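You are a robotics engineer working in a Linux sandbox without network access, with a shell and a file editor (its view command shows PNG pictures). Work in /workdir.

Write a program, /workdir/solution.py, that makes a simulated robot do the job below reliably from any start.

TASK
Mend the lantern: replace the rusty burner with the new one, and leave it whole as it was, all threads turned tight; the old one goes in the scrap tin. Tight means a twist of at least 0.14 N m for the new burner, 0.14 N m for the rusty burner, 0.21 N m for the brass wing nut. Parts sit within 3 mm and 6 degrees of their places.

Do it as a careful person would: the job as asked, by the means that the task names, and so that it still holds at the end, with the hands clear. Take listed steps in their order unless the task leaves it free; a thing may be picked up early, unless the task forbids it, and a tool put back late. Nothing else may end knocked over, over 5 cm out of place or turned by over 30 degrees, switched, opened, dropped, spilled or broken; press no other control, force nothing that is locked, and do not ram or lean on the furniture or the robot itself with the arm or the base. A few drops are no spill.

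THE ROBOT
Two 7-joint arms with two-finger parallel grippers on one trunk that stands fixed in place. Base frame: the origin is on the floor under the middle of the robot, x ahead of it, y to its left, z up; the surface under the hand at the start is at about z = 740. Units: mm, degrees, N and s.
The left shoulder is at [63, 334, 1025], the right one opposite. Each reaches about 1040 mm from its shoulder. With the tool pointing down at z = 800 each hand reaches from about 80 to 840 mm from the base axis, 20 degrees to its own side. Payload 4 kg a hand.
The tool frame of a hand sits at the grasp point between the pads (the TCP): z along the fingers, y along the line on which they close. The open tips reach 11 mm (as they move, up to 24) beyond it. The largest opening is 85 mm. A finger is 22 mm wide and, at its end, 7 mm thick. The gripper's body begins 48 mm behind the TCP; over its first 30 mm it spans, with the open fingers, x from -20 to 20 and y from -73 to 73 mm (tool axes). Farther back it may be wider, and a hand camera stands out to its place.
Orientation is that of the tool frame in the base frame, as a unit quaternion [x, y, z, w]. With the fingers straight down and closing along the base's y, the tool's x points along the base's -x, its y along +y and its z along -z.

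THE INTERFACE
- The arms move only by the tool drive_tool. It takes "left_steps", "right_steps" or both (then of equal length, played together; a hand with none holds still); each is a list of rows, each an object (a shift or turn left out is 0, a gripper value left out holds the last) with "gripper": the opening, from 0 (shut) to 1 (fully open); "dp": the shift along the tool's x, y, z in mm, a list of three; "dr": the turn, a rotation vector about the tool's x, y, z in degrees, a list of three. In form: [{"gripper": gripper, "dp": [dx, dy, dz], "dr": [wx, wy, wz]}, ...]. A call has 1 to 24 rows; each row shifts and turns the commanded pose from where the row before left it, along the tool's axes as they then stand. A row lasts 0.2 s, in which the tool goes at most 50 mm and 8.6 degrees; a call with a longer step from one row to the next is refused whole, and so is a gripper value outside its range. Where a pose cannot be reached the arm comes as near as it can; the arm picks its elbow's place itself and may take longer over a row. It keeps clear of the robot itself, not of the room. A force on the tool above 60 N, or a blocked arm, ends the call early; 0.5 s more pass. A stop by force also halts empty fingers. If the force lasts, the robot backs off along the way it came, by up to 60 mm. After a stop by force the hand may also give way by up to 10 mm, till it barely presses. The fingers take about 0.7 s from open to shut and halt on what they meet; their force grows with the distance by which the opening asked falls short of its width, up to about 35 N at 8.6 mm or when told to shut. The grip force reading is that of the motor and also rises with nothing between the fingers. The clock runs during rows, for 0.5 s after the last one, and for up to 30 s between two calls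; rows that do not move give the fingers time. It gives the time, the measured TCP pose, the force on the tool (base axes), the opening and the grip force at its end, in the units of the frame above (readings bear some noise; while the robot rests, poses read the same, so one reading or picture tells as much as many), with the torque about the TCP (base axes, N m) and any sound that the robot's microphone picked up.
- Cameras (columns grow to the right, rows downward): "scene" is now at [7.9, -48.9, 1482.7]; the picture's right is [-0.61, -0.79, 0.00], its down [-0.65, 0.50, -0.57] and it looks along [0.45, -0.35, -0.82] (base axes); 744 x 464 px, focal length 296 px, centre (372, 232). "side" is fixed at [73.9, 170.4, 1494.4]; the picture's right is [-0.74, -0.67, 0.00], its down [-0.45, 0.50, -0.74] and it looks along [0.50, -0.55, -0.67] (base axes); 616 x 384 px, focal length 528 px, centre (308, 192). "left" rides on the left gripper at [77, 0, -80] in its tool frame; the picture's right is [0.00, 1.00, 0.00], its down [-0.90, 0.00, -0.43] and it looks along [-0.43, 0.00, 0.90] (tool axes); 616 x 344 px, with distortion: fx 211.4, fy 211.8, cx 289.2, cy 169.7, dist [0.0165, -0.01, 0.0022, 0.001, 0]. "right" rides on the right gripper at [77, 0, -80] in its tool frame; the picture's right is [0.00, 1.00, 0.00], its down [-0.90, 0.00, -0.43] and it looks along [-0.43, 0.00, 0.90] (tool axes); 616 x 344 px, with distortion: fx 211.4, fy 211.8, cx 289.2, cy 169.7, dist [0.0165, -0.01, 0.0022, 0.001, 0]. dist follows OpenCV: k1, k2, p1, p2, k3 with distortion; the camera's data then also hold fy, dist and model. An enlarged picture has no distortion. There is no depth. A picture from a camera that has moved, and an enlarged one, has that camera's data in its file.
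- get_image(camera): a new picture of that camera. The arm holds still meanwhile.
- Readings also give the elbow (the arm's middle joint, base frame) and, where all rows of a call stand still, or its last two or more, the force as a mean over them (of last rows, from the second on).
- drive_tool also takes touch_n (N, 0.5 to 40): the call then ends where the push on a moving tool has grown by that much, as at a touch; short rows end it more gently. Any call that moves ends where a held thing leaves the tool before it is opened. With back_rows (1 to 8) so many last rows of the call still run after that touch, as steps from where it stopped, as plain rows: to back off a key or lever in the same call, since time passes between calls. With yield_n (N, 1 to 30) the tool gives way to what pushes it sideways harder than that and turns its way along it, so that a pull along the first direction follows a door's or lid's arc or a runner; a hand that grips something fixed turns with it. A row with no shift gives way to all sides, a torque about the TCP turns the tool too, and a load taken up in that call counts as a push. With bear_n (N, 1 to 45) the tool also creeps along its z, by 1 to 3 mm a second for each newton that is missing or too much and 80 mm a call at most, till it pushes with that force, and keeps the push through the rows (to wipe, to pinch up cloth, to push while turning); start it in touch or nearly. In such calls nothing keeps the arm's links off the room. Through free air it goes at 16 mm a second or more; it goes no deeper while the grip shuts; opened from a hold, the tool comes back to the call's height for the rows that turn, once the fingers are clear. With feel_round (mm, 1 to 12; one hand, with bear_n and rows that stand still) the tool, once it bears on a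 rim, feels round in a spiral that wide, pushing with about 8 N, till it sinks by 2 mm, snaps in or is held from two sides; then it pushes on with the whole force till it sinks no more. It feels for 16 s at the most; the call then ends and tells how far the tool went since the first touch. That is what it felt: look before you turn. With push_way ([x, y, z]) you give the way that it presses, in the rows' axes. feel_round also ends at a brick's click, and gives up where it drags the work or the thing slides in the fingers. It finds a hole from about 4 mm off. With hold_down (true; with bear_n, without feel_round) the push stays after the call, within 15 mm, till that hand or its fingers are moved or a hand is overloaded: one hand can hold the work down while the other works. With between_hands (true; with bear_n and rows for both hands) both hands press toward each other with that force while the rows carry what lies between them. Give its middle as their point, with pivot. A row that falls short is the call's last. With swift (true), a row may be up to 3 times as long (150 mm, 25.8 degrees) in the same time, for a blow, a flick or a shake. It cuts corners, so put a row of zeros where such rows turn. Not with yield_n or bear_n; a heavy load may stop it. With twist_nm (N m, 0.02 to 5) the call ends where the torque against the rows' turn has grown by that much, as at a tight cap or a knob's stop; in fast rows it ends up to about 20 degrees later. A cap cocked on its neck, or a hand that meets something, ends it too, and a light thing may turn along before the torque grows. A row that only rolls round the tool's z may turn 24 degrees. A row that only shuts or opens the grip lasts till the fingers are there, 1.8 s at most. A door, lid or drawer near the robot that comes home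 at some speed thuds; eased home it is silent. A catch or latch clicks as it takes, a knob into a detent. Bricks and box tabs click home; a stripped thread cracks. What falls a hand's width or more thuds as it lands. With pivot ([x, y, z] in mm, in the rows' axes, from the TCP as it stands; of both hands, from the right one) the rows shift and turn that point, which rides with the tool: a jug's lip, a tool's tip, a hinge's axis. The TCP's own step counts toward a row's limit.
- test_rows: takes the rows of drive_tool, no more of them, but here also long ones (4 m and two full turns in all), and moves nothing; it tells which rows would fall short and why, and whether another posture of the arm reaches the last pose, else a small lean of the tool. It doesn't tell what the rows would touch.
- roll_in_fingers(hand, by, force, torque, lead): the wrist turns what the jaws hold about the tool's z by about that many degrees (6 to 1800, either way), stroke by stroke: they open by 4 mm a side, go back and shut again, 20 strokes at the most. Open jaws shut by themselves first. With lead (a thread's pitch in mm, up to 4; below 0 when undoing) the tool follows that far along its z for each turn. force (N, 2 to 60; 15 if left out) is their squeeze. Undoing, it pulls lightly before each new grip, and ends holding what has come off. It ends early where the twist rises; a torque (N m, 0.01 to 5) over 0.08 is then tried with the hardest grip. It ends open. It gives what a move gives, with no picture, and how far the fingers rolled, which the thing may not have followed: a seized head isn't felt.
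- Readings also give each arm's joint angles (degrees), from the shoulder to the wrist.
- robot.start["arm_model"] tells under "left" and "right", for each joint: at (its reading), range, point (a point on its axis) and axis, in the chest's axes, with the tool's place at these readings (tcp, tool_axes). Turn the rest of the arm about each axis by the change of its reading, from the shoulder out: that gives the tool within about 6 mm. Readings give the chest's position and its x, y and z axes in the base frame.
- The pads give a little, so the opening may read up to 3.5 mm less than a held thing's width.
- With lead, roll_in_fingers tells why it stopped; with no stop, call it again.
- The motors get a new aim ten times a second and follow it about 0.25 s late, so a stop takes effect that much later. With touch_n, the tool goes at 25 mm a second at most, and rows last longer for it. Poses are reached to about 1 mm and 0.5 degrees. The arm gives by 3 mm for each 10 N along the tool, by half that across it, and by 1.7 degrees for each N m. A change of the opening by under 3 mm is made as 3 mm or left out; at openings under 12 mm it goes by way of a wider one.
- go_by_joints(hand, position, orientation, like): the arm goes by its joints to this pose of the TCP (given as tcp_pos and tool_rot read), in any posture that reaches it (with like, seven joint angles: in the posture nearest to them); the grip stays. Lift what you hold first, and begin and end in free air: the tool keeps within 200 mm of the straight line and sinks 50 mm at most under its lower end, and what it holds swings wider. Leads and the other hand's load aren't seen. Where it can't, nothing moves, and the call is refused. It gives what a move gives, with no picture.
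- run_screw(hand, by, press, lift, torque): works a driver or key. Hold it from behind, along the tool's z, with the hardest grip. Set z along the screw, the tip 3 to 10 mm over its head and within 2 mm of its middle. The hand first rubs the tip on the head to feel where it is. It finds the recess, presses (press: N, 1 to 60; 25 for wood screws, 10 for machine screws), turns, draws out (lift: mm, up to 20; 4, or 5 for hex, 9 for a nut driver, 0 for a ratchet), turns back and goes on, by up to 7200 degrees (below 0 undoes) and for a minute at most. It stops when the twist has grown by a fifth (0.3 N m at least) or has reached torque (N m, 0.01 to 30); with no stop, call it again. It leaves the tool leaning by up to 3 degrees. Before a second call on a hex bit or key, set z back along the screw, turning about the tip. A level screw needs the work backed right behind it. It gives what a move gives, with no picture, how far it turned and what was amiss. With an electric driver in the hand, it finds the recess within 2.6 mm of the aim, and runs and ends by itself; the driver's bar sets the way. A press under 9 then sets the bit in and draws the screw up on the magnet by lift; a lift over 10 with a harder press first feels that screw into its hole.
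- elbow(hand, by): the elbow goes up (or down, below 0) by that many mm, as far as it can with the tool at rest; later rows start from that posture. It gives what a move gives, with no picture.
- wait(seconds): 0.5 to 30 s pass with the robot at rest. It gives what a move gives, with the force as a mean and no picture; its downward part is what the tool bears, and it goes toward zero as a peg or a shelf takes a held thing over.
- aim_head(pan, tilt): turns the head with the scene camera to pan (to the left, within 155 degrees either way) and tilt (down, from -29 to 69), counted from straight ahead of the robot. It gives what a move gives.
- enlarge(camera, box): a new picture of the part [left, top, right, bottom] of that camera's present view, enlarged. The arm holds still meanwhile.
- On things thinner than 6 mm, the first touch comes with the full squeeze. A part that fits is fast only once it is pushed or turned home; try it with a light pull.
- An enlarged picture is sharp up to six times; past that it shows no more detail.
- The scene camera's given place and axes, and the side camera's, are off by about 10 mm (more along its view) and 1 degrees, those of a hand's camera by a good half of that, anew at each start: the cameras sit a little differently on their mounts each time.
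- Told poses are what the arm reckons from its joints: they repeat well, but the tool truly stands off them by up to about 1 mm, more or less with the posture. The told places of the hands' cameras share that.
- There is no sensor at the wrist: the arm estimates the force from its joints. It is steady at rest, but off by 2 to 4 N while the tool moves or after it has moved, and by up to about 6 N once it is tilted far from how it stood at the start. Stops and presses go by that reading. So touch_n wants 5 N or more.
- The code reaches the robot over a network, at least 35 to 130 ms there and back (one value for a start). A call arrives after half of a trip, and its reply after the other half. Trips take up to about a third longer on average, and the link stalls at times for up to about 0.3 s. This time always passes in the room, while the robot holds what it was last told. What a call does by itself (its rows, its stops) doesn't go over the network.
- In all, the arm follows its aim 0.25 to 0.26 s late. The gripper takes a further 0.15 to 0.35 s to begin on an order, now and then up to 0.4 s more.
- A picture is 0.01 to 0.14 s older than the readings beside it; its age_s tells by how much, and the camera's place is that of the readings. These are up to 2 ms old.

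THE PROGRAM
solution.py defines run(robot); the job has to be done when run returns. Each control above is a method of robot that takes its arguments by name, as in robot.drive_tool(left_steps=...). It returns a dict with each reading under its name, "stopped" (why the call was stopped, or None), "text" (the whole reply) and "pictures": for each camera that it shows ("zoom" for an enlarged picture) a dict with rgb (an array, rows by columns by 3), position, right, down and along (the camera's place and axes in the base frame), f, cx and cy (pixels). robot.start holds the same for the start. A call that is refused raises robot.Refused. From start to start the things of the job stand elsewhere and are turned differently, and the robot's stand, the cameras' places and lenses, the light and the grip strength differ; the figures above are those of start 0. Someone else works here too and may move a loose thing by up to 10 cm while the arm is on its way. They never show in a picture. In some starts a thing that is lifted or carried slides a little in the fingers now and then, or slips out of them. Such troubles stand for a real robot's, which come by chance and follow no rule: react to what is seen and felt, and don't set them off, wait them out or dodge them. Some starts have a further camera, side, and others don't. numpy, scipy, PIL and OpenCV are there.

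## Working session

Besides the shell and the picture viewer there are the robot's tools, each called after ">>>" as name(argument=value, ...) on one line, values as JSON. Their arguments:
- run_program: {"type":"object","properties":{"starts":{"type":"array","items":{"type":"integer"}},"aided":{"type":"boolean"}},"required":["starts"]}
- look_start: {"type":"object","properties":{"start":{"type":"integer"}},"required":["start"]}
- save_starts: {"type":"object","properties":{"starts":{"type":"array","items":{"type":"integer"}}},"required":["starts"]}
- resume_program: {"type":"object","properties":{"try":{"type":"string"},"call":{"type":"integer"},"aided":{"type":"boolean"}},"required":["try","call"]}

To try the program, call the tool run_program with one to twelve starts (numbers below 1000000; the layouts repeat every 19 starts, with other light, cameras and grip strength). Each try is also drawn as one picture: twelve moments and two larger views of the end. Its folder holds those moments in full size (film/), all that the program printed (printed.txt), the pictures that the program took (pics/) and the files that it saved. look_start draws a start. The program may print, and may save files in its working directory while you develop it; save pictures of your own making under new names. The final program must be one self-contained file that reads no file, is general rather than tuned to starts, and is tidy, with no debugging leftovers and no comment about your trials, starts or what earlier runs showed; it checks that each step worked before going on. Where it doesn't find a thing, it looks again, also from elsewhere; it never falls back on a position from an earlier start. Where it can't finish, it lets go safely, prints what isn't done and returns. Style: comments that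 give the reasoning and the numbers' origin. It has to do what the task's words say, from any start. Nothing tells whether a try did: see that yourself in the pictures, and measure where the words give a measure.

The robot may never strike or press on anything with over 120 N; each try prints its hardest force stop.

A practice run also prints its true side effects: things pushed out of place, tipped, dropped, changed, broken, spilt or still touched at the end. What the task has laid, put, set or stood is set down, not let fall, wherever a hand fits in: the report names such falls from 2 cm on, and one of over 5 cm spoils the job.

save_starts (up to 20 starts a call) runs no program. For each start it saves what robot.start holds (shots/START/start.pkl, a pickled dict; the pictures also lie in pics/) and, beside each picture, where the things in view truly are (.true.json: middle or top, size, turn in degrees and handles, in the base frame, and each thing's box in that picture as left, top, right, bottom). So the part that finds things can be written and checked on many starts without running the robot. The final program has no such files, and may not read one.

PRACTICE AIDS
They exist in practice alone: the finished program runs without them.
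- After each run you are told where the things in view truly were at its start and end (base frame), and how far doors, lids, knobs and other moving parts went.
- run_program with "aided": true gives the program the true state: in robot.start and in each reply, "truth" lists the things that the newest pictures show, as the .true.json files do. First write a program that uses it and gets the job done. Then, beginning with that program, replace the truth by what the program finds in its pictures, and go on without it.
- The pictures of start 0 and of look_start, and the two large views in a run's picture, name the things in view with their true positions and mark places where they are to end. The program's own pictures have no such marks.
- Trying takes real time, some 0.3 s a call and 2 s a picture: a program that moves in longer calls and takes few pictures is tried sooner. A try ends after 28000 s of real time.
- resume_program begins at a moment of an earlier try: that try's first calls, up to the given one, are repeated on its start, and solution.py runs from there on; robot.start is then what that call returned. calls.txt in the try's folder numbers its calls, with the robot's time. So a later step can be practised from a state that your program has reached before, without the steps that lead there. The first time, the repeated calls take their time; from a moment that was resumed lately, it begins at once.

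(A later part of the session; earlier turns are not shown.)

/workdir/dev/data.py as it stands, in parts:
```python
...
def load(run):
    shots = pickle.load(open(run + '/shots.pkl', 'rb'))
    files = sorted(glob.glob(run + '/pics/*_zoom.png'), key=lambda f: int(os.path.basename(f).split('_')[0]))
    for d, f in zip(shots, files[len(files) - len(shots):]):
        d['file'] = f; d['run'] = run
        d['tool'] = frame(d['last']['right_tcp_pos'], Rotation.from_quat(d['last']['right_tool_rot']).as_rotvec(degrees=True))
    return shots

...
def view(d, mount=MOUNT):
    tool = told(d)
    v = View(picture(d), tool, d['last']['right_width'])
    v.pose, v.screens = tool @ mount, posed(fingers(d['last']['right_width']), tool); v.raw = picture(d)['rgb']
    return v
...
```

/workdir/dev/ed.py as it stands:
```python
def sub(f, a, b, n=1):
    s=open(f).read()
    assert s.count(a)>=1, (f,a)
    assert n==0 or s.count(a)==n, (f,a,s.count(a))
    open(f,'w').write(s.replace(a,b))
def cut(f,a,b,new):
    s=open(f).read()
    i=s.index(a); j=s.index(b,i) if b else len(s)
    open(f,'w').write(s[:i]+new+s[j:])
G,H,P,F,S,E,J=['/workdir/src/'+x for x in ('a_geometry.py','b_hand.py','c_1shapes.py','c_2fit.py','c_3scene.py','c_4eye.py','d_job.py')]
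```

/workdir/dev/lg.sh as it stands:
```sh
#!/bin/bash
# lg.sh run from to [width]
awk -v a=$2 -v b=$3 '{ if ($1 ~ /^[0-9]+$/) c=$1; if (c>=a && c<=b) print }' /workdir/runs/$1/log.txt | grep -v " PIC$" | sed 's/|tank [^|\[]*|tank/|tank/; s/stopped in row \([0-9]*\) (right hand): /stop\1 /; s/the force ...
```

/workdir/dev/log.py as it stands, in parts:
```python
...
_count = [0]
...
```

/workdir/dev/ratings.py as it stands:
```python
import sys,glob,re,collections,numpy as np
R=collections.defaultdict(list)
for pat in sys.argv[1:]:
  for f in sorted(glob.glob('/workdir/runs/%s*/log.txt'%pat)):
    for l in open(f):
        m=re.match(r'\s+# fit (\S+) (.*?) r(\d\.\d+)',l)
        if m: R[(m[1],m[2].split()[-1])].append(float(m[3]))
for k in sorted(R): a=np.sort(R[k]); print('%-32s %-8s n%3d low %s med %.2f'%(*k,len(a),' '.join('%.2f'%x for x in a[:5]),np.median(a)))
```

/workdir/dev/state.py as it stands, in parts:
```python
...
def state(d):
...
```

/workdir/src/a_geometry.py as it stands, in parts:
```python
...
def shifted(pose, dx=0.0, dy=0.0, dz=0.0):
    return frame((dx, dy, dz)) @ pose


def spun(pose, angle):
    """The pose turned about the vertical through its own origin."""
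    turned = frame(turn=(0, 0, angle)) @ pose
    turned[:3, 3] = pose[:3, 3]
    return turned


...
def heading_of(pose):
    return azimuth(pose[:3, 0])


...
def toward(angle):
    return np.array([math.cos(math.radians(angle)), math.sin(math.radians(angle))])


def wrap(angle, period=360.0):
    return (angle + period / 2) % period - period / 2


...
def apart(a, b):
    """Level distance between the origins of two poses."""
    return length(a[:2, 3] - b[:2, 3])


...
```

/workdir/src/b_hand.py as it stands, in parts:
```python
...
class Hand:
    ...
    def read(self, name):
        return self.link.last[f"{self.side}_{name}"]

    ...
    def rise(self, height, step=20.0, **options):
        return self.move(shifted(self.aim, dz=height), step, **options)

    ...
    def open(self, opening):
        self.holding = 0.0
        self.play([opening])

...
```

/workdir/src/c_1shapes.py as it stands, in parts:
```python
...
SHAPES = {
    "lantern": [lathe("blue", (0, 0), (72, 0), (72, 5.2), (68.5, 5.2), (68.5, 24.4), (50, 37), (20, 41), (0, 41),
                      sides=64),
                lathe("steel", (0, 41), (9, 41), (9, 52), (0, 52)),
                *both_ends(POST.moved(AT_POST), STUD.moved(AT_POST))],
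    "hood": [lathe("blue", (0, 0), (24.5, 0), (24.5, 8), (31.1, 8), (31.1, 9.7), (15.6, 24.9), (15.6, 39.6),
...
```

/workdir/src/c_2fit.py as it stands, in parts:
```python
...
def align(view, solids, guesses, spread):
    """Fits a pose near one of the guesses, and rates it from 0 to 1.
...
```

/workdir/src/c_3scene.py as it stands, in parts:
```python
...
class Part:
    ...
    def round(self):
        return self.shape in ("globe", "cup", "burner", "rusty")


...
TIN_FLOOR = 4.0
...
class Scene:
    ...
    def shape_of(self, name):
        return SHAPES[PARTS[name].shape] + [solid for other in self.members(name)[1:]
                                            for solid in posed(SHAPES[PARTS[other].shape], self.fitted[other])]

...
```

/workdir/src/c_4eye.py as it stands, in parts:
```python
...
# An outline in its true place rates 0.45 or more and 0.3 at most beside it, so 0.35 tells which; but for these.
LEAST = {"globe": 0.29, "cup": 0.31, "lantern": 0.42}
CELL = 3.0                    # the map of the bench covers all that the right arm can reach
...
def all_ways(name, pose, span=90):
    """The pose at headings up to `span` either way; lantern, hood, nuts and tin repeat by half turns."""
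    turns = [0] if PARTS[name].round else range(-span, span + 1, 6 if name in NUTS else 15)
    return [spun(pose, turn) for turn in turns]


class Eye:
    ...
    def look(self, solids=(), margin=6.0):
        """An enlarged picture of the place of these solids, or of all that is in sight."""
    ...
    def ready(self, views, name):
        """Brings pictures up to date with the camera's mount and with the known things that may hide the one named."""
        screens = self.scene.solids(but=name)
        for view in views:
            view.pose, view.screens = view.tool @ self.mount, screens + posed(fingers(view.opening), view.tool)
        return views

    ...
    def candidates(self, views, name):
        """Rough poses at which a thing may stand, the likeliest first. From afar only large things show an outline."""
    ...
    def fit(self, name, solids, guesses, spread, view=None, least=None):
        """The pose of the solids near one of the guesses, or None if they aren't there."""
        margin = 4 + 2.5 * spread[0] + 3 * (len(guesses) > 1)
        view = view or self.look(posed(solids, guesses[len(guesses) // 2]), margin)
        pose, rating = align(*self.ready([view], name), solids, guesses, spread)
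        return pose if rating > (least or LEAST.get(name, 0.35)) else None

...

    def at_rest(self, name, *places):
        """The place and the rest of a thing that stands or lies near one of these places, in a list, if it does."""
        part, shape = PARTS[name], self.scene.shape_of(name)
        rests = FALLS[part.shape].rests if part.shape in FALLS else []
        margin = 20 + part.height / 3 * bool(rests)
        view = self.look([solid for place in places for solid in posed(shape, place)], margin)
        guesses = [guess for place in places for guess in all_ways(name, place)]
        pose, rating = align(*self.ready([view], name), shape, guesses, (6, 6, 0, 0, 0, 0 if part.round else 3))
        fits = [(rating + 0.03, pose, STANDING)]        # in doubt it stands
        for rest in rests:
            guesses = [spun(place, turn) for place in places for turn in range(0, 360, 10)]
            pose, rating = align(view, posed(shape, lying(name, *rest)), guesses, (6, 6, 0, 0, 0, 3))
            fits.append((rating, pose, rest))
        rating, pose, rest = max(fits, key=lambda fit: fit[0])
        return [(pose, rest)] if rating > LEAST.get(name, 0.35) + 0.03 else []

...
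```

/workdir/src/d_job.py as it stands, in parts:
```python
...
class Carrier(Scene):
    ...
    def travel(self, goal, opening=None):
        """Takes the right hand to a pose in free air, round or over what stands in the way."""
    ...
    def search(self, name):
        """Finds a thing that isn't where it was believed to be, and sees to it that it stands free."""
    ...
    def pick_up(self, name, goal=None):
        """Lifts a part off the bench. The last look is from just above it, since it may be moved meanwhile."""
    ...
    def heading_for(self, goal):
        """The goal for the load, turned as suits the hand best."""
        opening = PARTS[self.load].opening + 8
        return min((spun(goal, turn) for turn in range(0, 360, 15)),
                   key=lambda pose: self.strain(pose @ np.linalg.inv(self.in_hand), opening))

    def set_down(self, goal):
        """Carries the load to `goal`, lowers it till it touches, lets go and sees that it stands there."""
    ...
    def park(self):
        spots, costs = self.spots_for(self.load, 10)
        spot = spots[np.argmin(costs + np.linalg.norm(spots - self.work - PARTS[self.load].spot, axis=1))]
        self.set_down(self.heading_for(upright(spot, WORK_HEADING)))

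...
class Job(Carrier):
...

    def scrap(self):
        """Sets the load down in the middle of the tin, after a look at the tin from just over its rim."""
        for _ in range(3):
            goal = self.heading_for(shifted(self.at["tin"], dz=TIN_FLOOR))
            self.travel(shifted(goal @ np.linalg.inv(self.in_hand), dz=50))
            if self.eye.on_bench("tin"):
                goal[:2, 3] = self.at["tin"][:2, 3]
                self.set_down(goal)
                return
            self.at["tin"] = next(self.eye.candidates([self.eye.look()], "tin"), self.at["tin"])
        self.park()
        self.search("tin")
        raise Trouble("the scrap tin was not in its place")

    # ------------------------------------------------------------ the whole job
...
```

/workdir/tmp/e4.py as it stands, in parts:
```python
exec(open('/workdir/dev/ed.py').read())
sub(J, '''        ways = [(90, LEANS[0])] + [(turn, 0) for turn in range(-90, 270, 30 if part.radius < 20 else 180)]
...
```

```bash
cd /workdir && cp -r src src_old8 && python - <<'EOF'
exec(open('/workdir/dev/ed.py').read())
sub(E,'''    def at_rest(self, name, *places):''','''    def tin_below(self):
        """Measures the tin from just over it. Tells whether it is in sight.

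        Red on red, its inner edges hardly show, and two walls alone would rate as well as all four: colour has to
        tell where it is, and the outline only refines that.
        """
        rough = next(self.candidates([self.look()], "tin"), None)
        if rough is not None:
            fine = self.fit("tin", SHAPES["tin"], [rough], (3, 3, 0, 0, 0, 3), least=0.25)
            self.scene.at["tin"] = rough if fine is None else fine
        return rough is not None

    def at_rest(self, name, *places):''')
cut(J,'    def scrap(self):','        self.park()\n        self.search("tin")','''    def scrap(self):
        """Sets the load down in the middle of the tin, once a look from just over its rim shows it under the hand."""
        for _ in range(4):
            before = self.at["tin"]
            goal = self.heading_for(shifted(before, dz=TIN_FLOOR))
            self.travel(shifted(goal @ np.linalg.inv(self.in_hand), dz=50))
            if not self.eye.tin_below():
                break
            tin = self.at["tin"]
            if apart(tin, before) < 12 and abs(wrap(heading_of(tin) - heading_of(before), 180)) < 12:
                goal[:2, 3] = tin[:2, 3]
                self.set_down(goal)
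                return
''')
EOF
cat > tmp/lan2.py <<'EOF'
exec(open('/workdir/dev/state.py').read())
rng=np.random.default_rng(0)
bad=[]
for run in sorted(glob.glob('runs/059_*')+glob.glob('runs/06[08]_*'))[::2]:
    sh=[d for d in load(run) if d['where'].endswith('measure_lantern/on_bench')]
    for d in sh[::3]:
        s,e=state(d); v=view(d,d['mount']); e.ready([v],'lantern')
        p=s.at['lantern']; shape=s.shape_of('lantern')
        for k in range(3):
            g=spun(shifted(p,*(rng.uniform(8,60)*toward(rng.uniform(0,360))*(k>0))),rng.choice([0,rng.uniform(-60,60)]) if k else rng.uniform(25,90))
            q,r2=align(v,shape,all_ways('lantern',g,15),(3,3,0,0,0,3))
            bad.append((r2,apart(q,p),abs(wrap(heading_of(q)-heading_of(p),180))))
bad=np.array(bad)
for lo,hi in ((0,3),(3,10),(10,200)):
    b=bad[(bad[:,1]>=lo)&(bad[:,1]<hi)&((bad[:,2]>4)|(lo>0))]; print(lo,hi,len(b),np.sort(b[:,0])[-8:].round(2))
EOF
time python tmp/lan2.py; dev/lg.sh 068_start1201 254 262 150
```

```text
0 3 89 [0.44 0.45 0.45 0.45 0.45 0.45 0.45 0.48]
3 10 9 [0.18 0.18 0.19 0.21 0.25 0.26 0.28 0.29]
10 200 136 [0.26 0.27 0.28 0.28 0.3  0.3  0.31 0.35]
254 t526 unscrew/stroke/stroke_back R9 [511.0 -102.5 816.5] b-69 F[-1 -1 -1] Tz-0.09 w33.2 J68,-57,70,-51 e-14,1242 L32 |burner 511 -102 807 y-82 t0 |
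255 t528 unscrew/stroke/turn R5 [510.9 -101.7 817.0] b38 F[0 0 1] Tz-0.01 w33.2 J-11,10,48,3 e-239,1338 L32 |burner 511 -102 807 y25 t1 |tank 511 -102
256 t529 take_off/unscrew/comes_free R4 [510.3 -101.7 824.4] b37 F[-1 1 -4] Tz-0.08 w33.2 J-11,10,48,3 e-240,1342 L32 |burner 510 -102 815 y25 t1 |tan
257 t530 take_off/unscrew R2 [510.3 -101.8 833.1] b37 F[-2 1 -2] Tz-0.08 w33.2 J-11,10,50,3 e-242,1346 L32 |tank 511 -102 820 y165 t0 
258 t531 take_off/unscrew/lift_elbow Relbow [511.0 -102.0 833.3] b37 F[-1 1 -1] Tz-0.06 w33.2 J-11,10,50,3 e-242,1346 L32 |tank 511 -102 820 y165 t0 
259 t532 scrap/travel R5 [522.6 -147.5 865.2] b40 F[-1 0 -0] Tz-0.06 w33.2 J-12,9,54,11 e-276,1361 L32 |burner 522 -148 855 y27 t1 |tank 511 -102 820 
260 t535 scrap/travel R8 [563.4 -305.2 822.7] b49 F[-1 1 -2] Tz-0.05 w33.2 J-14,13,49,36 e-363,1340 L32 |burner 563 -306 813 y37 t1 |tank 511 -102 820
   # fit scrap/on_bench tin r0.34 at [563.5 -304.6 740.0] d[-0.9 0.3 0.0 | -0.0 -0.0 1.2] err -0.5 0.4 h0.6 (t0 z0)
   # fit scrap/candidates tin r0.45 at [563.7 -304.4 740.0] d[-4.3 1.6 -0.0 | -0.0 0.0 -39.7] err -0.3 0.6 h0.3 (t0 z0)
real	1m6.359s
user	1m57.602s
sys	0m5.315s
```

```bash
cd /workdir && python - <<'EOF'
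exec(open('/workdir/dev/ed.py').read())
sub(E,'"lantern": 0.42}','"lantern": 0.4}')
EOF
cat > tmp/c7.py <<'EOF'
true_tin = self.at["tin"].copy()
for dx, dy, turn in ((0, 0, 0), (70, -70, 40), (-60, -75, -60), (0, 0, 50), (95, 20, 0), (14, 0, 0)):
    if not self.load:
        self.pick_up("rusty")
        hand.rise(45)
    self.at["tin"] = spun(shifted(true_tin, dx, dy), turn)
    c = _count[0]
    try:
        self.scrap()
    except Trouble as t:
        print("trouble", t)
    print((dx, dy, turn), "calls", c, _count[0], "rusty", self.at["rusty"][:3, 3].round(1), "tin", self.at["tin"][:3, 3].round(1), round(heading_of(self.at["tin"]), 1))
EOF
python dev/mk.py real runs/068_start1201 261 tmp/c7.py
```

```text
(no output)
```

>>> resume_program(try="068_start1201", call=261, aided=true)

```text
start 1201: the program ran to its end; ended at 672 s after 118 calls; force stops 0; side effects: lantern tank is still touched; picture: runs/069_start1201/film.png
truly, at the start (base frame, mm): lantern tank middle [595.0, -103.0, 820.0], turned -135.0 degrees; globe cup middle [595.0, -103.0, 805.0], turned -135.0 degrees; glass globe middle [595.0, -103.0, 842.0], turned -135.0 degrees; lantern hood middle [595.0, -103.0, 913.0], turned -135.0 degrees; new burner middle [725.0, 55.0, 759.0], turned -63.0 degrees; brass wing nut middle [637.0, -60.0, 896.0], turned -135.0 degrees; brass wing nut middle [553.0, -146.0, 896.0], turned -135.0 degrees; rusty burner middle [595.0, -103.0, 802.0], turned -135.0 degrees; scrap tin top [564.0, -305.0, 744.0], turned 140.0 degrees; scrap tin middle [564.0, -305.0, 757.0], turned 140.0 degrees
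truly, at the end (base frame, mm): lantern tank middle [511.0, -102.0, 820.0], turned 165.0 degrees; globe cup middle [320.0, -211.0, 746.0], turned -158.0 degrees; glass globe middle [350.0, -331.0, 781.0], turned -163.0 degrees; lantern hood middle [381.0, -461.0, 777.0], turned 165.0 degrees; new burner middle [410.0, -240.0, 759.0], turned -78.0 degrees; brass wing nut middle [339.0, -120.0, 750.0], turned 165.0 degrees; brass wing nut middle [339.0, -20.0, 750.0], turned 120.0 degrees; rusty burner middle [564.0, -305.0, 763.0], turned 38.0 degrees; scrap tin top [564.0, -305.0, 744.0], turned 140.0 degrees; scrap tin middle [564.0, -305.0, 757.0], turned 140.0 degrees; lantern leaflet middle [838.0, -457.0, 873.0], turned -85.0 degrees; fork bracket middle [510.0, 342.0, 802.0], turned -90.0 degrees; fork bracket middle [585.0, 342.0, 802.0], turned -90.0 degrees
(0, 0, 0) calls 261 271 rusty [ 563.2 -304.6  744. ] tin [ 563.4 -304.7  740. ] -39.4
(70, -70, 40) calls 279 292 rusty [ 564.1 -304.5  744. ] tin [ 563.7 -305.1  740. ] -39.4
(-60, -75, -60) calls 300 313 rusty [ 564.1 -303.8  744. ] tin [ 563.6 -304.3  740. ] -39.4
(0, 0, 50) calls 321 334 rusty [ 564.3 -304.5  744. ] tin [ 563.6 -305.   740. ] -39.4
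(95, 20, 0) calls 342 358 rusty [ 563.6 -304.5  744. ] tin [ 563.7 -305.   740. ] -39.4
(14, 0, 0) calls 366 379 rusty [ 564.4 -304.1  744. ] tin [ 563.8 -305.   740. ] -39.5
```

```bash
cd /workdir && python dev/mk.py real
```

```text
(no output)
```

>>> run_program(starts=[5013,5014,5015,5016,5017,5018,5019,5020,5021,5022,5023,5024], aided=true)

```text
start 5013: the program ran to its end; ended at 1044 s after 516 calls; force stops 0; side effects: none; picture: runs/070_start5013/film.png
truly, at the start (base frame, mm): lantern tank middle [643.0, -142.0, 820.0], turned -117.0 degrees; globe cup middle [643.0, -142.0, 805.0], turned -117.0 degrees; glass globe middle [643.0, -142.0, 842.0], turned -117.0 degrees; lantern hood middle [643.0, -142.0, 913.0], turned -117.0 degrees; new burner middle [457.0, -117.0, 759.0], turned -104.0 degrees; brass wing nut middle [671.0, -89.0, 896.0], turned -117.0 degrees; brass wing nut middle [616.0, -196.0, 896.0], turned -117.0 degrees; rusty burner middle [643.0, -142.0, 802.0], turned -117.0 degrees; scrap tin top [575.0, -400.0, 744.0], turned -90.0 degrees; scrap tin middle [575.0, -400.0, 757.0], turned -90.0 degrees
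truly, at the end (base frame, mm): lantern tank middle [644.0, -142.0, 820.0], turned -117.0 degrees; globe cup middle [645.0, -142.0, 805.0], turned -116.0 degrees; glass globe middle [644.0, -143.0, 842.0], turned -115.0 degrees; lantern hood middle [645.0, -142.0, 913.0], turned -117.0 degrees; new burner middle [644.0, -142.0, 802.0], turned -168.0 degrees; brass wing nut middle [672.0, -89.0, 896.0], turned -2.0 degrees; brass wing nut middle [617.0, -195.0, 896.0], turned -23.0 degrees; rusty burner middle [575.0, -399.0, 763.0], turned -12.0 degrees; scrap tin top [575.0, -400.0, 744.0], turned -90.0 degrees; fork bracket middle [510.0, 342.0, 802.0], turned -90.0 degrees; fork bracket middle [585.0, 342.0, 802.0], turned -90.0 degrees; scrap tin middle [575.0, -400.0, 757.0], turned -90.0 degrees; lantern leaflet middle [862.0, -432.0, 873.0], turned -89.0 degrees
The lantern is whole again with the new burner in it, and the rusty one is in the scrap tin.

start 5014: the program ran to its end; ended at 1053 s after 500 calls; force stops 0; side effects: none; picture: runs/070_start5014/film.png
truly, at the start (base frame, mm): lantern tank middle [671.0, -79.0, 820.0], turned -93.0 degrees; globe cup middle [671.0, -79.0, 805.0], turned -93.0 degrees; glass globe middle [671.0, -79.0, 842.0], turned -93.0 degrees; lantern hood middle [671.0, -79.0, 913.0], turned -93.0 degrees; new burner middle [427.0, -110.0, 759.0], turned -85.0 degrees; brass wing nut middle [673.0, -19.0, 896.0], turned -93.0 degrees; brass wing nut middle [668.0, -139.0, 896.0], turned -93.0 degrees; rusty burner middle [671.0, -79.0, 802.0], turned -93.0 degrees; scrap tin top [575.0, -400.0, 744.0], turned -90.0 degrees; fork bracket middle [510.0, 342.0, 802.0], turned -90.0 degrees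; fork bracket middle [585.0, 342.0, 802.0], turned -90.0 degrees; scrap tin middle [575.0, -400.0, 757.0], turned -90.0 degrees
truly, at the end (base frame, mm): lantern tank middle [670.0, -78.0, 820.0], turned -92.0 degrees; globe cup middle [670.0, -78.0, 805.0], turned -92.0 degrees; glass globe middle [671.0, -77.0, 842.0], turned -93.0 degrees; lantern hood middle [670.0, -78.0, 913.0], turned -92.0 degrees; new burner middle [670.0, -78.0, 802.0], turned 54.0 degrees; brass wing nut middle [673.0, -18.0, 896.0], turned 34.0 degrees; brass wing nut middle [668.0, -138.0, 896.0], turned 26.0 degrees; rusty burner middle [576.0, -399.0, 763.0], turned 172.0 degrees; scrap tin top [575.0, -400.0, 744.0], turned -90.0 degrees; fork bracket middle [510.0, 342.0, 802.0], turned -90.0 degrees; fork bracket middle [585.0, 342.0, 802.0], turned -90.0 degrees; scrap tin middle [575.0, -400.0, 757.0], turned -90.0 degrees
The lantern is whole again with the new burner in it, and the rusty one is in the scrap tin.

start 5015: the program ran to its end; ended at 1079 s after 534 calls; force stops 0; side effects: none; picture: runs/070_start5015/film.png
truly, at the start (base frame, mm): lantern tank middle [651.0, -242.0, 820.0], turned -102.0 degrees; globe cup middle [651.0, -242.0, 805.0], turned -102.0 degrees; glass globe middle [651.0, -242.0, 842.0], turned -102.0 degrees; lantern hood middle [651.0, -242.0, 913.0], turned -102.0 degrees; new burner middle [652.0, -47.0, 759.0], turned 108.0 degrees; brass wing nut middle [663.0, -184.0, 896.0], turned -102.0 degrees; brass wing nut middle [638.0, -301.0, 896.0], turned -102.0 degrees; rusty burner middle [651.0, -242.0, 802.0], turned -102.0 degrees; scrap tin top [625.0, -450.0, 744.0], turned -90.0 degrees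; fork bracket middle [560.0, 292.0, 802.0], turned -90.0 degrees; fork bracket middle [635.0, 293.0, 802.0], turned -90.0 degrees; scrap tin middle [625.0, -450.0, 757.0], turned -90.0 degrees
truly, at the end (base frame, mm): lantern tank middle [650.0, -244.0, 820.0], turned -102.0 degrees; globe cup middle [650.0, -244.0, 805.0], turned -83.0 degrees; glass globe middle [652.0, -244.0, 842.0], turned -102.0 degrees; lantern hood middle [651.0, -244.0, 913.0], turned -102.0 degrees; new burner middle [650.0, -244.0, 802.0], turned -107.0 degrees; brass wing nut middle [662.0, -185.0, 896.0], turned -2.0 degrees; brass wing nut middle [638.0, -302.0, 896.0], turned 17.0 degrees; rusty burner middle [625.0, -450.0, 763.0], turned 167.0 degrees; scrap tin top [625.0, -450.0, 744.0], turned -90.0 degrees; fork bracket middle [560.0, 292.0, 802.0], turned -90.0 degrees; scrap tin middle [625.0, -450.0, 757.0], turned -90.0 degrees; lantern leaflet middle [927.0, -402.0, 873.0], turned -88.0 degrees; fork bracket middle [635.0, 293.0, 802.0], turned -90.0 degrees
! 340 the globe cup is held askew
The lantern is whole again with the new burner in it, and the rusty one is in the scrap tin.

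start 5016: the program ran to its end; ended at 1090 s after 524 calls; force stops 0; side effects: none; picture: runs/070_start5016/film.png
truly, at the start (base frame, mm): lantern tank middle [519.0, -271.0, 820.0], turned -95.0 degrees; globe cup middle [519.0, -271.0, 805.0], turned -95.0 degrees; glass globe middle [519.0, -271.0, 842.0], turned -95.0 degrees; lantern hood middle [519.0, -271.0, 913.0], turned -95.0 degrees; new burner middle [530.0, -48.0, 759.0], turned -162.0 degrees; brass wing nut middle [524.0, -211.0, 896.0], turned -95.0 degrees; brass wing nut middle [514.0, -331.0, 896.0], turned -95.0 degrees; rusty burner middle [519.0, -271.0, 802.0], turned -95.0 degrees; scrap tin top [575.0, -450.0, 744.0], turned -90.0 degrees; scrap tin middle [575.0, -450.0, 757.0], turned -90.0 degrees; lantern leaflet middle [835.0, -544.0, 873.0], turned -96.0 degrees
truly, at the end (base frame, mm): lantern tank middle [519.0, -270.0, 820.0], turned -95.0 degrees; globe cup middle [519.0, -271.0, 805.0], turned -95.0 degrees; glass globe middle [519.0, -271.0, 842.0], turned -95.0 degrees; lantern hood middle [519.0, -270.0, 913.0], turned -95.0 degrees; new burner middle [519.0, -270.0, 802.0], turned -3.0 degrees; brass wing nut middle [524.0, -210.0, 896.0], turned 16.0 degrees; brass wing nut middle [514.0, -329.0, 896.0], turned 19.0 degrees; rusty burner middle [576.0, -450.0, 763.0], turned 171.0 degrees; scrap tin top [575.0, -450.0, 744.0], turned -90.0 degrees; fork bracket middle [510.0, 292.0, 802.0], turned -90.0 degrees; scrap tin middle [575.0, -450.0, 757.0], turned -90.0 degrees; fork bracket middle [585.0, 292.0, 802.0], turned -90.0 degrees
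The lantern is whole again with the new burner in it, and the rusty one is in the scrap tin.

start 5017: the program ran to its end; ended at 1073 s after 536 calls; force stops 0; side effects: none; picture: runs/070_start5017/film.png
truly, at the start (base frame, mm): lantern tank middle [627.0, -209.0, 820.0], turned -107.0 degrees; globe cup middle [627.0, -209.0, 805.0], turned -107.0 degrees; glass globe middle [627.0, -209.0, 842.0], turned -107.0 degrees; lantern hood middle [627.0, -209.0, 913.0], turned -107.0 degrees; new burner middle [419.0, 104.0, 759.0], turned 17.0 degrees; brass wing nut middle [645.0, -151.0, 896.0], turned -107.0 degrees; brass wing nut middle [609.0, -266.0, 896.0], turned -107.0 degrees; rusty burner middle [627.0, -209.0, 802.0], turned -107.0 degrees; scrap tin top [575.0, -400.0, 744.0], turned -90.0 degrees; scrap tin middle [575.0, -400.0, 757.0], turned -90.0 degrees; fork bracket middle [510.0, 342.0, 802.0], turned -90.0 degrees; fork bracket middle [585.0, 342.0, 802.0], turned -90.0 degrees
truly, at the end (base frame, mm): lantern tank middle [627.0, -208.0, 820.0], turned -106.0 degrees; globe cup middle [627.0, -208.0, 805.0], turned -106.0 degrees; glass globe middle [628.0, -207.0, 842.0], turned -106.0 degrees; lantern hood middle [627.0, -208.0, 913.0], turned -106.0 degrees; new burner middle [627.0, -208.0, 802.0], turned -37.0 degrees; brass wing nut middle [644.0, -150.0, 896.0], turned 5.0 degrees; brass wing nut middle [611.0, -266.0, 896.0], turned -9.0 degrees; rusty burner middle [576.0, -400.0, 763.0], turned -12.0 degrees; scrap tin top [575.0, -400.0, 744.0], turned -90.0 degrees; fork bracket middle [510.0, 342.0, 802.0], turned -90.0 degrees; scrap tin middle [575.0, -400.0, 757.0], turned -90.0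 degrees; lantern leaflet middle [873.0, -359.0, 873.0], turned -87.0 degrees; fork bracket middle [585.0, 342.0, 802.0], turned -90.0 degrees
The lantern is whole again with the new burner in it, and the rusty one is in the scrap tin.

start 5018: the program ran to its end; ended at 1081 s after 510 calls; force stops 0; side effects: none; picture: runs/070_start5018/film.png
truly, at the start (base frame, mm): lantern tank middle [585.0, -230.0, 820.0], turned -75.0 degrees; globe cup middle [585.0, -230.0, 805.0], turned -75.0 degrees; glass globe middle [585.0, -230.0, 842.0], turned -75.0 degrees; lantern hood middle [585.0, -230.0, 913.0], turned -75.0 degrees; new burner middle [554.0, 34.0, 759.0], turned 68.0 degrees; brass wing nut middle [570.0, -172.0, 896.0], turned -75.0 degrees; brass wing nut middle [600.0, -288.0, 896.0], turned -75.0 degrees; rusty burner middle [585.0, -230.0, 802.0], turned -75.0 degrees; scrap tin top [575.0, -450.0, 744.0], turned -90.0 degrees; fork bracket middle [510.0, 292.0, 802.0], turned -90.0 degrees; fork bracket middle [585.0, 292.0, 802.0], turned -90.0 degrees; scrap tin middle [575.0, -450.0, 757.0], turned -90.0 degrees
truly, at the end (base frame, mm): lantern tank middle [585.0, -231.0, 820.0], turned -75.0 degrees; globe cup middle [585.0, -232.0, 805.0], turned -75.0 degrees; glass globe middle [585.0, -231.0, 842.0], turned -75.0 degrees; lantern hood middle [585.0, -231.0, 913.0], turned -75.0 degrees; new burner middle [585.0, -231.0, 802.0], turned -135.0 degrees; brass wing nut middle [569.0, -173.0, 896.0], turned 18.0 degrees; brass wing nut middle [601.0, -289.0, 896.0], turned 38.0 degrees; rusty burner middle [575.0, -450.0, 763.0], turned 168.0 degrees; scrap tin top [575.0, -450.0, 744.0], turned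 -90.0 degrees; fork bracket middle [510.0, 292.0, 802.0], turned -90.0 degrees; scrap tin middle [575.0, -450.0, 757.0], turned -90.0 degrees; fork bracket middle [585.0, 292.0, 802.0], turned -90.0 degrees; lantern leaflet middle [817.0, -559.0, 873.0], turned -95.0 degrees
The lantern is whole again with the new burner in it, and the rusty one is in the scrap tin.

start 5019: the program ran to its end; ended at 1102 s after 532 calls; force stops 0; side effects: none; picture: runs/070_start5019/film.png
truly, at the start (base frame, mm): lantern tank middle [695.0, -171.0, 820.0], turned -50.0 degrees; globe cup middle [695.0, -171.0, 805.0], turned -50.0 degrees; glass globe middle [695.0, -171.0, 842.0], turned -50.0 degrees; lantern hood middle [695.0, -171.0, 913.0], turned -50.0 degrees; new burner middle [656.0, -18.0, 759.0], turned -176.0 degrees; brass wing nut middle [657.0, -125.0, 896.0], turned -50.0 degrees; brass wing nut middle [734.0, -217.0, 896.0], turned -50.0 degrees; rusty burner middle [695.0, -171.0, 802.0], turned -50.0 degrees; scrap tin top [625.0, -400.0, 744.0], turned -90.0 degrees; scrap tin middle [625.0, -400.0, 757.0], turned -90.0 degrees
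truly, at the end (base frame, mm): lantern tank middle [695.0, -171.0, 820.0], turned -50.0 degrees; globe cup middle [695.0, -172.0, 805.0], turned -48.0 degrees; glass globe middle [697.0, -172.0, 842.0], turned -33.0 degrees; lantern hood middle [695.0, -172.0, 913.0], turned -50.0 degrees; new burner middle [695.0, -171.0, 802.0], turned 19.0 degrees; brass wing nut middle [656.0, -126.0, 896.0], turned 50.0 degrees; brass wing nut middle [733.0, -217.0, 896.0], turned 56.0 degrees; rusty burner middle [626.0, -399.0, 763.0], turned 167.0 degrees; scrap tin top [625.0, -400.0, 744.0], turned -90.0 degrees; fork bracket middle [560.0, 342.0, 802.0], turned -90.0 degrees; scrap tin middle [625.0, -400.0, 757.0], turned -90.0 degrees; fork bracket middle [635.0, 343.0, 802.0], turned -90.0 degrees; lantern leaflet middle [937.0, -422.0, 873.0], turned -91.0 degrees
! 510 the part slipped out of the fingers
The lantern is whole again with the new burner in it, and the rusty one is in the scrap tin.

start 5020: the program ran to its end; ended at 1140 s after 528 calls; force stops 0; side effects: none; picture: runs/070_start5020/film.png
truly, at the start (base frame, mm): lantern tank middle [595.0, -103.0, 820.0], turned -135.0 degrees; globe cup middle [595.0, -103.0, 805.0], turned -135.0 degrees; glass globe middle [595.0, -103.0, 842.0], turned -135.0 degrees; lantern hood middle [595.0, -103.0, 913.0], turned -135.0 degrees; new burner middle [725.0, 55.0, 759.0], turned -63.0 degrees; brass wing nut middle [637.0, -60.0, 896.0], turned -135.0 degrees; brass wing nut middle [553.0, -146.0, 896.0], turned -135.0 degrees; rusty burner middle [595.0, -103.0, 802.0], turned -135.0 degrees; scrap tin top [564.0, -305.0, 744.0], turned 140.0 degrees; scrap tin middle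 [564.0, -305.0, 757.0], turned 140.0 degrees; fork bracket middle [510.0, 342.0, 802.0], turned -90.0 degrees; fork bracket middle [585.0, 342.0, 802.0], turned -90.0 degrees
truly, at the end (base frame, mm): lantern tank middle [594.0, -102.0, 820.0], turned -134.0 degrees; globe cup middle [594.0, -102.0, 805.0], turned -135.0 degrees; glass globe middle [594.0, -101.0, 842.0], turned -134.0 degrees; lantern hood middle [594.0, -101.0, 913.0], turned -134.0 degrees; new burner middle [594.0, -102.0, 802.0], turned -179.0 degrees; brass wing nut middle [636.0, -59.0, 896.0], turned -26.0 degrees; brass wing nut middle [552.0, -145.0, 896.0], turned -30.0 degrees; rusty burner middle [564.0, -305.0, 763.0], turned 39.0 degrees; scrap tin top [564.0, -305.0, 744.0], turned 140.0 degrees; fork bracket middle [510.0, 342.0, 802.0], turned -90.0 degrees; scrap tin middle [564.0, -305.0, 757.0], turned 140.0 degrees; fork bracket middle [585.0, 342.0, 802.0], turned -90.0 degrees
The lantern is whole again with the new burner in it, and the rusty one is in the scrap tin.

start 5021: the program ran to its end; ended at 1074 s after 526 calls; force stops 0; side effects: none; picture: runs/070_start5021/film.png
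truly, at the start (base frame, mm): lantern tank middle [590.0, -231.0, 820.0], turned -88.0 degrees; globe cup middle [590.0, -231.0, 805.0], turned -88.0 degrees; glass globe middle [590.0, -231.0, 842.0], turned -88.0 degrees; lantern hood middle [590.0, -231.0, 913.0], turned -88.0 degrees; new burner middle [498.0, -89.0, 759.0], turned -169.0 degrees; brass wing nut middle [588.0, -171.0, 896.0], turned -88.0 degrees; brass wing nut middle [593.0, -291.0, 896.0], turned -88.0 degrees; rusty burner middle [590.0, -231.0, 802.0], turned -88.0 degrees; scrap tin top [575.0, -400.0, 744.0], turned -90.0 degrees; scrap tin middle [575.0, -400.0, 757.0], turned -90.0 degrees
truly, at the end (base frame, mm): lantern tank middle [590.0, -231.0, 820.0], turned -88.0 degrees; globe cup middle [590.0, -231.0, 805.0], turned -87.0 degrees; glass globe middle [590.0, -231.0, 842.0], turned -88.0 degrees; lantern hood middle [591.0, -231.0, 913.0], turned -88.0 degrees; new burner middle [590.0, -231.0, 802.0], turned -24.0 degrees; brass wing nut middle [588.0, -171.0, 896.0], turned 13.0 degrees; brass wing nut middle [593.0, -291.0, 896.0], turned 12.0 degrees; rusty burner middle [575.0, -399.0, 763.0], turned 170.0 degrees; scrap tin top [575.0, -400.0, 744.0], turned -90.0 degrees; scrap tin middle [575.0, -400.0, 757.0], turned -90.0 degrees; fork bracket middle [510.0, 342.0, 802.0], turned -90.0 degrees; fork bracket middle [585.0, 342.0, 802.0], turned -90.0 degrees; lantern leaflet middle [844.0, -423.0, 873.0], turned -91.0 degrees
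The lantern is whole again with the new burner in it, and the rusty one is in the scrap tin.

start 5022: the program ran to its end; ended at 1097 s after 536 calls; force stops 0; side effects: none; picture: runs/070_start5022/film.png
truly, at the start (base frame, mm): lantern tank middle [703.0, -140.0, 820.0], turned -80.0 degrees; globe cup middle [703.0, -140.0, 805.0], turned -80.0 degrees; glass globe middle [703.0, -140.0, 842.0], turned -80.0 degrees; lantern hood middle [703.0, -140.0, 913.0], turned -80.0 degrees; new burner middle [636.0, -314.0, 759.0], turned 145.0 degrees; brass wing nut middle [693.0, -81.0, 896.0], turned -80.0 degrees; brass wing nut middle [714.0, -199.0, 896.0], turned -80.0 degrees; rusty burner middle [703.0, -140.0, 802.0], turned -80.0 degrees; scrap tin top [675.0, -450.0, 744.0], turned -90.0 degrees; scrap tin middle [675.0, -450.0, 757.0], turned -90.0 degrees
truly, at the end (base frame, mm): lantern tank middle [703.0, -140.0, 820.0], turned -80.0 degrees; globe cup middle [703.0, -140.0, 805.0], turned 21.0 degrees; glass globe middle [704.0, -140.0, 842.0], turned -77.0 degrees; lantern hood middle [704.0, -140.0, 913.0], turned -80.0 degrees; new burner middle [703.0, -140.0, 802.0], turned -14.0 degrees; brass wing nut middle [693.0, -81.0, 896.0], turned 30.0 degrees; brass wing nut middle [714.0, -199.0, 896.0], turned 19.0 degrees; rusty burner middle [676.0, -449.0, 763.0], turned -87.0 degrees; scrap tin top [675.0, -450.0, 744.0], turned -90.0 degrees; fork bracket middle [610.0, 292.0, 802.0], turned -90.0 degrees; fork bracket middle [685.0, 293.0, 802.0], turned -90.0 degrees; lantern leaflet middle [864.0, -459.0, 873.0], turned -95.0 degrees; scrap tin middle [675.0, -450.0, 757.0], turned -90.0 degrees
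! 220 the part slipped out of the fingers
! 283 the part slipped out of the fingers
The lantern is whole again with the new burner in it, and the rusty one is in the scrap tin.

start 5023: the program ran to its end; ended at 1150 s after 553 calls; force stops 0; side effects: none; picture: runs/070_start5023/film.png
truly, at the start (base frame, mm): lantern tank middle [553.0, -148.0, 820.0], turned -123.0 degrees; globe cup middle [553.0, -148.0, 805.0], turned -123.0 degrees; glass globe middle [553.0, -148.0, 842.0], turned -123.0 degrees; lantern hood middle [553.0, -148.0, 913.0], turned -123.0 degrees; new burner middle [550.0, 121.0, 759.0], turned 106.0 degrees; brass wing nut middle [586.0, -98.0, 896.0], turned -123.0 degrees; brass wing nut middle [520.0, -198.0, 896.0], turned -123.0 degrees; rusty burner middle [553.0, -148.0, 802.0], turned -123.0 degrees; scrap tin top [575.0, -400.0, 744.0], turned -90.0 degrees; scrap tin middle [575.0, -400.0, 757.0], turned -90.0 degrees; lantern leaflet middle [788.0, -332.0, 873.0], turned -88.0 degrees
truly, at the end (base frame, mm): lantern tank middle [554.0, -148.0, 820.0], turned -124.0 degrees; globe cup middle [554.0, -148.0, 805.0], turned -124.0 degrees; glass globe middle [554.0, -149.0, 842.0], turned -124.0 degrees; lantern hood middle [553.0, -148.0, 913.0], turned -124.0 degrees; new burner middle [554.0, -148.0, 802.0], turned 4.0 degrees; brass wing nut middle [587.0, -98.0, 896.0], turned -20.0 degrees; brass wing nut middle [521.0, -198.0, 896.0], turned -21.0 degrees; rusty burner middle [576.0, -400.0, 763.0], turned -12.0 degrees; scrap tin top [575.0, -400.0, 744.0], turned -90.0 degrees; fork bracket middle [510.0, 342.0, 802.0], turned -90.0 degrees; lantern leaflet middle [788.0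, -332.0, 873.0], turned -88.0 degrees; fork bracket middle [585.0, 342.0, 802.0], turned -90.0 degrees; scrap tin middle [575.0, -400.0, 757.0], turned -90.0 degrees
! 59 the part slipped out of the fingers
! 74 the part slipped out of the fingers
The lantern is whole again with the new burner in it, and the rusty one is in the scrap tin.

start 5024: the program ran to its end; ended at 1054 s after 513 calls; force stops 0; side effects: none; picture: runs/070_start5024/film.png
truly, at the start (base frame, mm): lantern tank middle [516.0, -273.0, 820.0], turned -72.0 degrees; globe cup middle [516.0, -273.0, 805.0], turned -72.0 degrees; glass globe middle [516.0, -273.0, 842.0], turned -72.0 degrees; lantern hood middle [516.0, -273.0, 913.0], turned -72.0 degrees; new burner middle [676.0, -110.0, 759.0], turned 75.0 degrees; brass wing nut middle [497.0, -216.0, 896.0], turned -72.0 degrees; brass wing nut middle [535.0, -330.0, 896.0], turned -72.0 degrees; rusty burner middle [516.0, -273.0, 802.0], turned -72.0 degrees; scrap tin top [625.0, -450.0, 744.0], turned -90.0 degrees; scrap tin middle [625.0, -450.0, 757.0], turned -90.0 degrees
truly, at the end (base frame, mm): lantern tank middle [517.0, -272.0, 820.0], turned -72.0 degrees; globe cup middle [516.0, -273.0, 805.0], turned -72.0 degrees; glass globe middle [517.0, -272.0, 842.0], turned -72.0 degrees; lantern hood middle [517.0, -273.0, 913.0], turned -72.0 degrees; new burner middle [517.0, -272.0, 802.0], turned -109.0 degrees; brass wing nut middle [498.0, -216.0, 896.0], turned 25.0 degrees; brass wing nut middle [536.0, -329.0, 896.0], turned 45.0 degrees; rusty burner middle [625.0, -449.0, 763.0], turned 169.0 degrees; scrap tin top [625.0, -450.0, 744.0], turned -90.0 degrees; fork bracket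 middle [560.0, 292.0, 802.0], turned -90.0 degrees; scrap tin middle [625.0, -450.0, 757.0], turned -90.0 degrees; fork bracket middle [635.0, 293.0, 802.0], turned -90.0 degrees
The lantern is whole again with the new burner in it, and the rusty one is in the scrap tin.
```

```bash
cd /workdir && python dev/ratings.py 070 | grep -v -E "candidates|calibrate|cup_rises|at_rest" | awk '{print $1,$2,$3,$4,$5,$6,$7}' | column -t; for a in "5019 507 513" "5022 218 223" "5022 281 287" "5023 57 62" "5023 72 77"; do set -- $a; echo == $1; dev/lg.sh 070_start$1 $2 $3 175 | grep -v "# fit"; done
```

```text
== 5019
507 t1065 carry_lantern/pick_up/close_on R1 [541.4 -147.1 977.2] b13 F[1 -0 0] Tz0.15 w70.7 J-10,5,72,-12 e-279,1385 L-0 |hood 541 -147 913 y-17 t0 |tank 541 -147 820 y-17 t0 
508 t1069 carry_lantern/pick_up/close_on R11 [541.0 -146.5 926.9] b13 F[1 -1 0] Tz0.15 w70.7 J-9,6,64,-13 e-274,1374 L-0 |hood 541 -147 913 y-17 t0 |tank 541 -147 820 y-17 t0 
509 t1070 pick_up/close_on/shut R1 [541.0 -146.5 927.1] b13 F[0 -1 1] Tz0.10 w37.6 J-9,6,64,-13 e-275,1374 L-0 |hood 541 -147 913 y-17 t0 |tank 541 -147 820 y-17 t0 
510 t1072 put_back/carry_lantern/pick_up R4 [541.8 -146.6 948.4] b13 F[1 0 3] Tz0.15 w4.1 J-9,6,66,-12 e-277,1380 L-0 |hood 543 -147 913 y13 t0 |tank 542 -147 820 y13 t0 ['sto
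   # TROUBLE put_back/carry_lantern/pick_up: ('the part slipped out of the fingers',)
511 t1074 recover/let_go/open R1 [541.7 -147.0 946.5] b13 F[0 0 0] Tz0.09 w62.1 J-9,6,66,-12 e-277,1379 L-1 |hood 543 -147 913 y13 t0 |tank 542 -147 820 y13 t0 
512 t1075 recover/clear_of R5 [542.2 -147.1 998.0] b13 F[1 0 -1] Tz0.04 w62.1 J-10,5,74,-12 e-280,1389 L-1 |hood 543 -147 913 y13 t0 |tank 542 -147 820 y13 t0 
513 t1077 search/sightings/travel R1 [542.3 -147.0 998.0] b13 F[2 0 -1] Tz0.12 w84.8 J-10,5,76,-12 e-279,1387 L-1 |hood 543 -147 913 y13 t0 |tank 542 -147 820 y13 t0 
== 5022
218 t453 take_off/close_on/shut R1 [542.4 -142.4 822.7] b-47 F[-0 1 2] Tz-0.01 w54.3 J10,-8,50,-61 e-207,1337 L32 |burner 540 -143 802 y-15 t0 |tank 540 -143 820 y-15 t0 
219 t455 take_off R9 [542.5 -141.9 856.9] b-47 F[0 -1 1] Tz-0.03 w54.3 J10,-8,54,-62 e-213,1350 L32 |cup 541 -142 840 y-14 t0 |tank 540 -143 820 y-15 t0 
220 t458 park/set_down/travel R9 [415.6 -243.7 810.9] b-34 F[1 2 -0] Tz0.03 w19.7 J6,-6,31,-42 e-272,1390 L32 |cup 455 -225 746 y11 t0 |tank 540 -143 820 y-15 t0 ['stop9 the h
   # TROUBLE park/set_down/travel: ('the part slipped out of the fingers',)
221 t459 recover/let_go/open R1 [415.3 -243.5 811.4] b-34 F[0 1 0] Tz0.02 w66.4 J6,-6,31,-42 e-272,1391 L32 |cup 455 -225 746 y11 t0 |tank 540 -143 820 y-15 t0 
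222 t460 recover/clear_of R2 [415.3 -243.4 827.1] b-34 F[-0 2 0] Tz-0.04 w66.4 J6,-5,34,-42 e-275,1398 L32 |cup 455 -225 746 y11 t0 |tank 540 -143 820 y-15 t0 
223 t463 search/sightings/rise_to R5 [415.9 -243.9 940.2] b-34 F[-1 -0 0] Tz-0.18 w66.4 J8,-2,55,-45 e-298,1431 L32 |burner 459 -290 759 y175 t0 |tank 540 -143 820 y-15 t0 
== 5022
281 t566 take_off/unscrew/lift_elbow Relbow [541.1 -144.9 833.3] b37 F[1 1 2] Tz-0.10 w33.5 J-11,9,51,8 e-267,1341 L32 |burner 540 -146 819 y-157 t0 |tank 541 -145 820 y-15 t0
282 t568 scrap/travel R4 [556.0 -178.2 863.1] b33 F[0 -0 2] Tz0.03 w33.5 J-10,8,55,10 e-287,1352 L32 |burner 556 -178 849 y-161 t0 |tank 541 -145 820 y-15 t0 
283 t570 scrap/travel R13 [646.0 -379.8 824.5] b8 F[-1 -0 -0] Tz0.04 w0.0 J-4,3,58,11 e-376,1297 L32 |burner 630 -350 759 y-177 t0 |tank 541 -145 820 y-15 t0 ['stop10 the held
   # TROUBLE scrap/travel: ('the part slipped out of the fingers',)
284 t572 recover/let_go/open R1 [646.0 -380.1 824.6] b8 F[1 0 2] Tz-0.16 w42.4 J-4,3,58,11 e-376,1297 L32 |burner 630 -350 759 y-177 t0 |tank 541 -145 820 y-15 t0 
285 t573 recover/clear_of R4 [645.5 -380.1 866.1] b8 F[0 0 -0] Tz-0.03 w42.4 J-4,3,64,12 e-375,1314 L32 |burner 630 -350 759 y-177 t0 |tank 541 -145 820 y-15 t0 
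286 t574 search/sightings/rise_to R3 [645.7 -380.2 940.6] b8 F[0 2 2] Tz-0.16 w42.4 J-4,3,74,12 e-372,1334 L33 |burner 630 -350 759 y-177 t0 |tank 541 -145 820 y-15 t0 
287 t575 search/sightings/travel R1 [645.4 -380.0 940.6] b8 F[1 -0 1] Tz-0.13 w85.3 J-4,3,74,12 e-372,1334 L32 |burner 630 -350 759 y-177 t0 |tank 541 -145 820 y-15 t0 
== 5023
57 t91 pick_up/close_on/shut R1 [633.4 103.4 768.4] b-15 F[0 3 2] Tz0.03 w33.5 J28,-22,69,-46 e-40,1163 L-0 |burner 636 103 759 y90 t0 |tank 553 -148 820 y-123 t0 
58 t92 pick_up R4 [633.0 103.1 785.2] b-15 F[2 2 -0] Tz0.08 w33.5 J28,-21,70,-46 e-42,1171 L-0 |burner 635 103 776 y90 t0 |tank 553 -148 820 y-123 t0 
59 t94 park/set_down/travel R24 [509.9 28.6 785.3] b-15 F[-1 3 4] Tz0.18 w21.2 J27,-20,45,-41 e-58,1289 L0 |burner 516 27 759 y80 t1 |tank 553 -148 820 y-123 t0 ['stop6 the he
   # TROUBLE park/set_down/travel: ('the part slipped out of the fingers',)
60 t96 recover/let_go/open R1 [509.5 28.6 785.2] b-15 F[0 3 2] Tz0.13 w42.1 J27,-20,45,-41 e-58,1289 L0 |burner 516 27 759 y80 t0 |tank 553 -148 820 y-123 t0 
61 t97 recover/clear_of R4 [509.9 28.9 827.5] b-15 F[-3 3 1] Tz0.10 w42.1 J28,-18,50,-42 e-71,1309 L0 |burner 516 27 759 y80 t0 |tank 553 -148 820 y-123 t0 
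62 t99 search/sightings/rise_to R5 [509.6 28.1 941.2] b-15 F[-2 2 2] Tz0.03 w42.1 J31,-14,66,-44 e-104,1349 L0 |nut 586 -98 896 y-123 t0 |tank 553 -148 820 y-123 t0 
== 5023
72 t113 pick_up/close_on/shut R1 [515.9 26.7 768.5] b-15 F[-1 1 1] Tz0.23 w33.8 J18,-19,52,-40 e-82,1273 L-1 |burner 516 27 759 y80 t0 |tank 553 -148 820 y-123 t0 
73 t114 pick_up R4 [515.6 26.7 784.8] b-15 F[-2 2 -0] Tz0.10 w33.8 J19,-18,54,-40 e-86,1281 L-1 |burner 515 27 775 y80 t0 |tank 553 -148 820 y-123 t0 
74 t119 park/set_down/travel R19 [439.8 -290.2 784.5] b-15 F[-2 3 3] Tz0.10 w21.2 J12,-14,28,-7 e-276,1372 L-0 |burner 429 -287 759 y74 t0 |tank 553 -148 820 y-123 t0 ['stop19
   # TROUBLE park/set_down/travel: ('the part slipped out of the fingers',)
75 t120 recover/let_go/open R1 [439.7 -290.1 784.6] b-15 F[-2 3 3] Tz0.10 w41.8 J12,-14,28,-7 e-276,1372 L-0 |burner 429 -287 759 y74 t0 |tank 553 -148 820 y-123 t0 
76 t122 recover/clear_of R4 [440.2 -290.1 827.0] b-15 F[-2 1 1] Tz0.13 w41.8 J14,-12,35,-9 e-278,1393 L-0 |burner 429 -287 759 y74 t0 |tank 553 -148 820 y-123 t0 
77 t123 search/sightings/rise_to R5 [440.3 -290.6 940.7] b-15 F[-0 1 1] Tz0.16 w41.8 J17,-6,56,-14 e-294,1427 L-0 |nut 520 -198 896 y-123 t0 |tank 553 -148 820 y-123 t0 bash: column: command not found
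```

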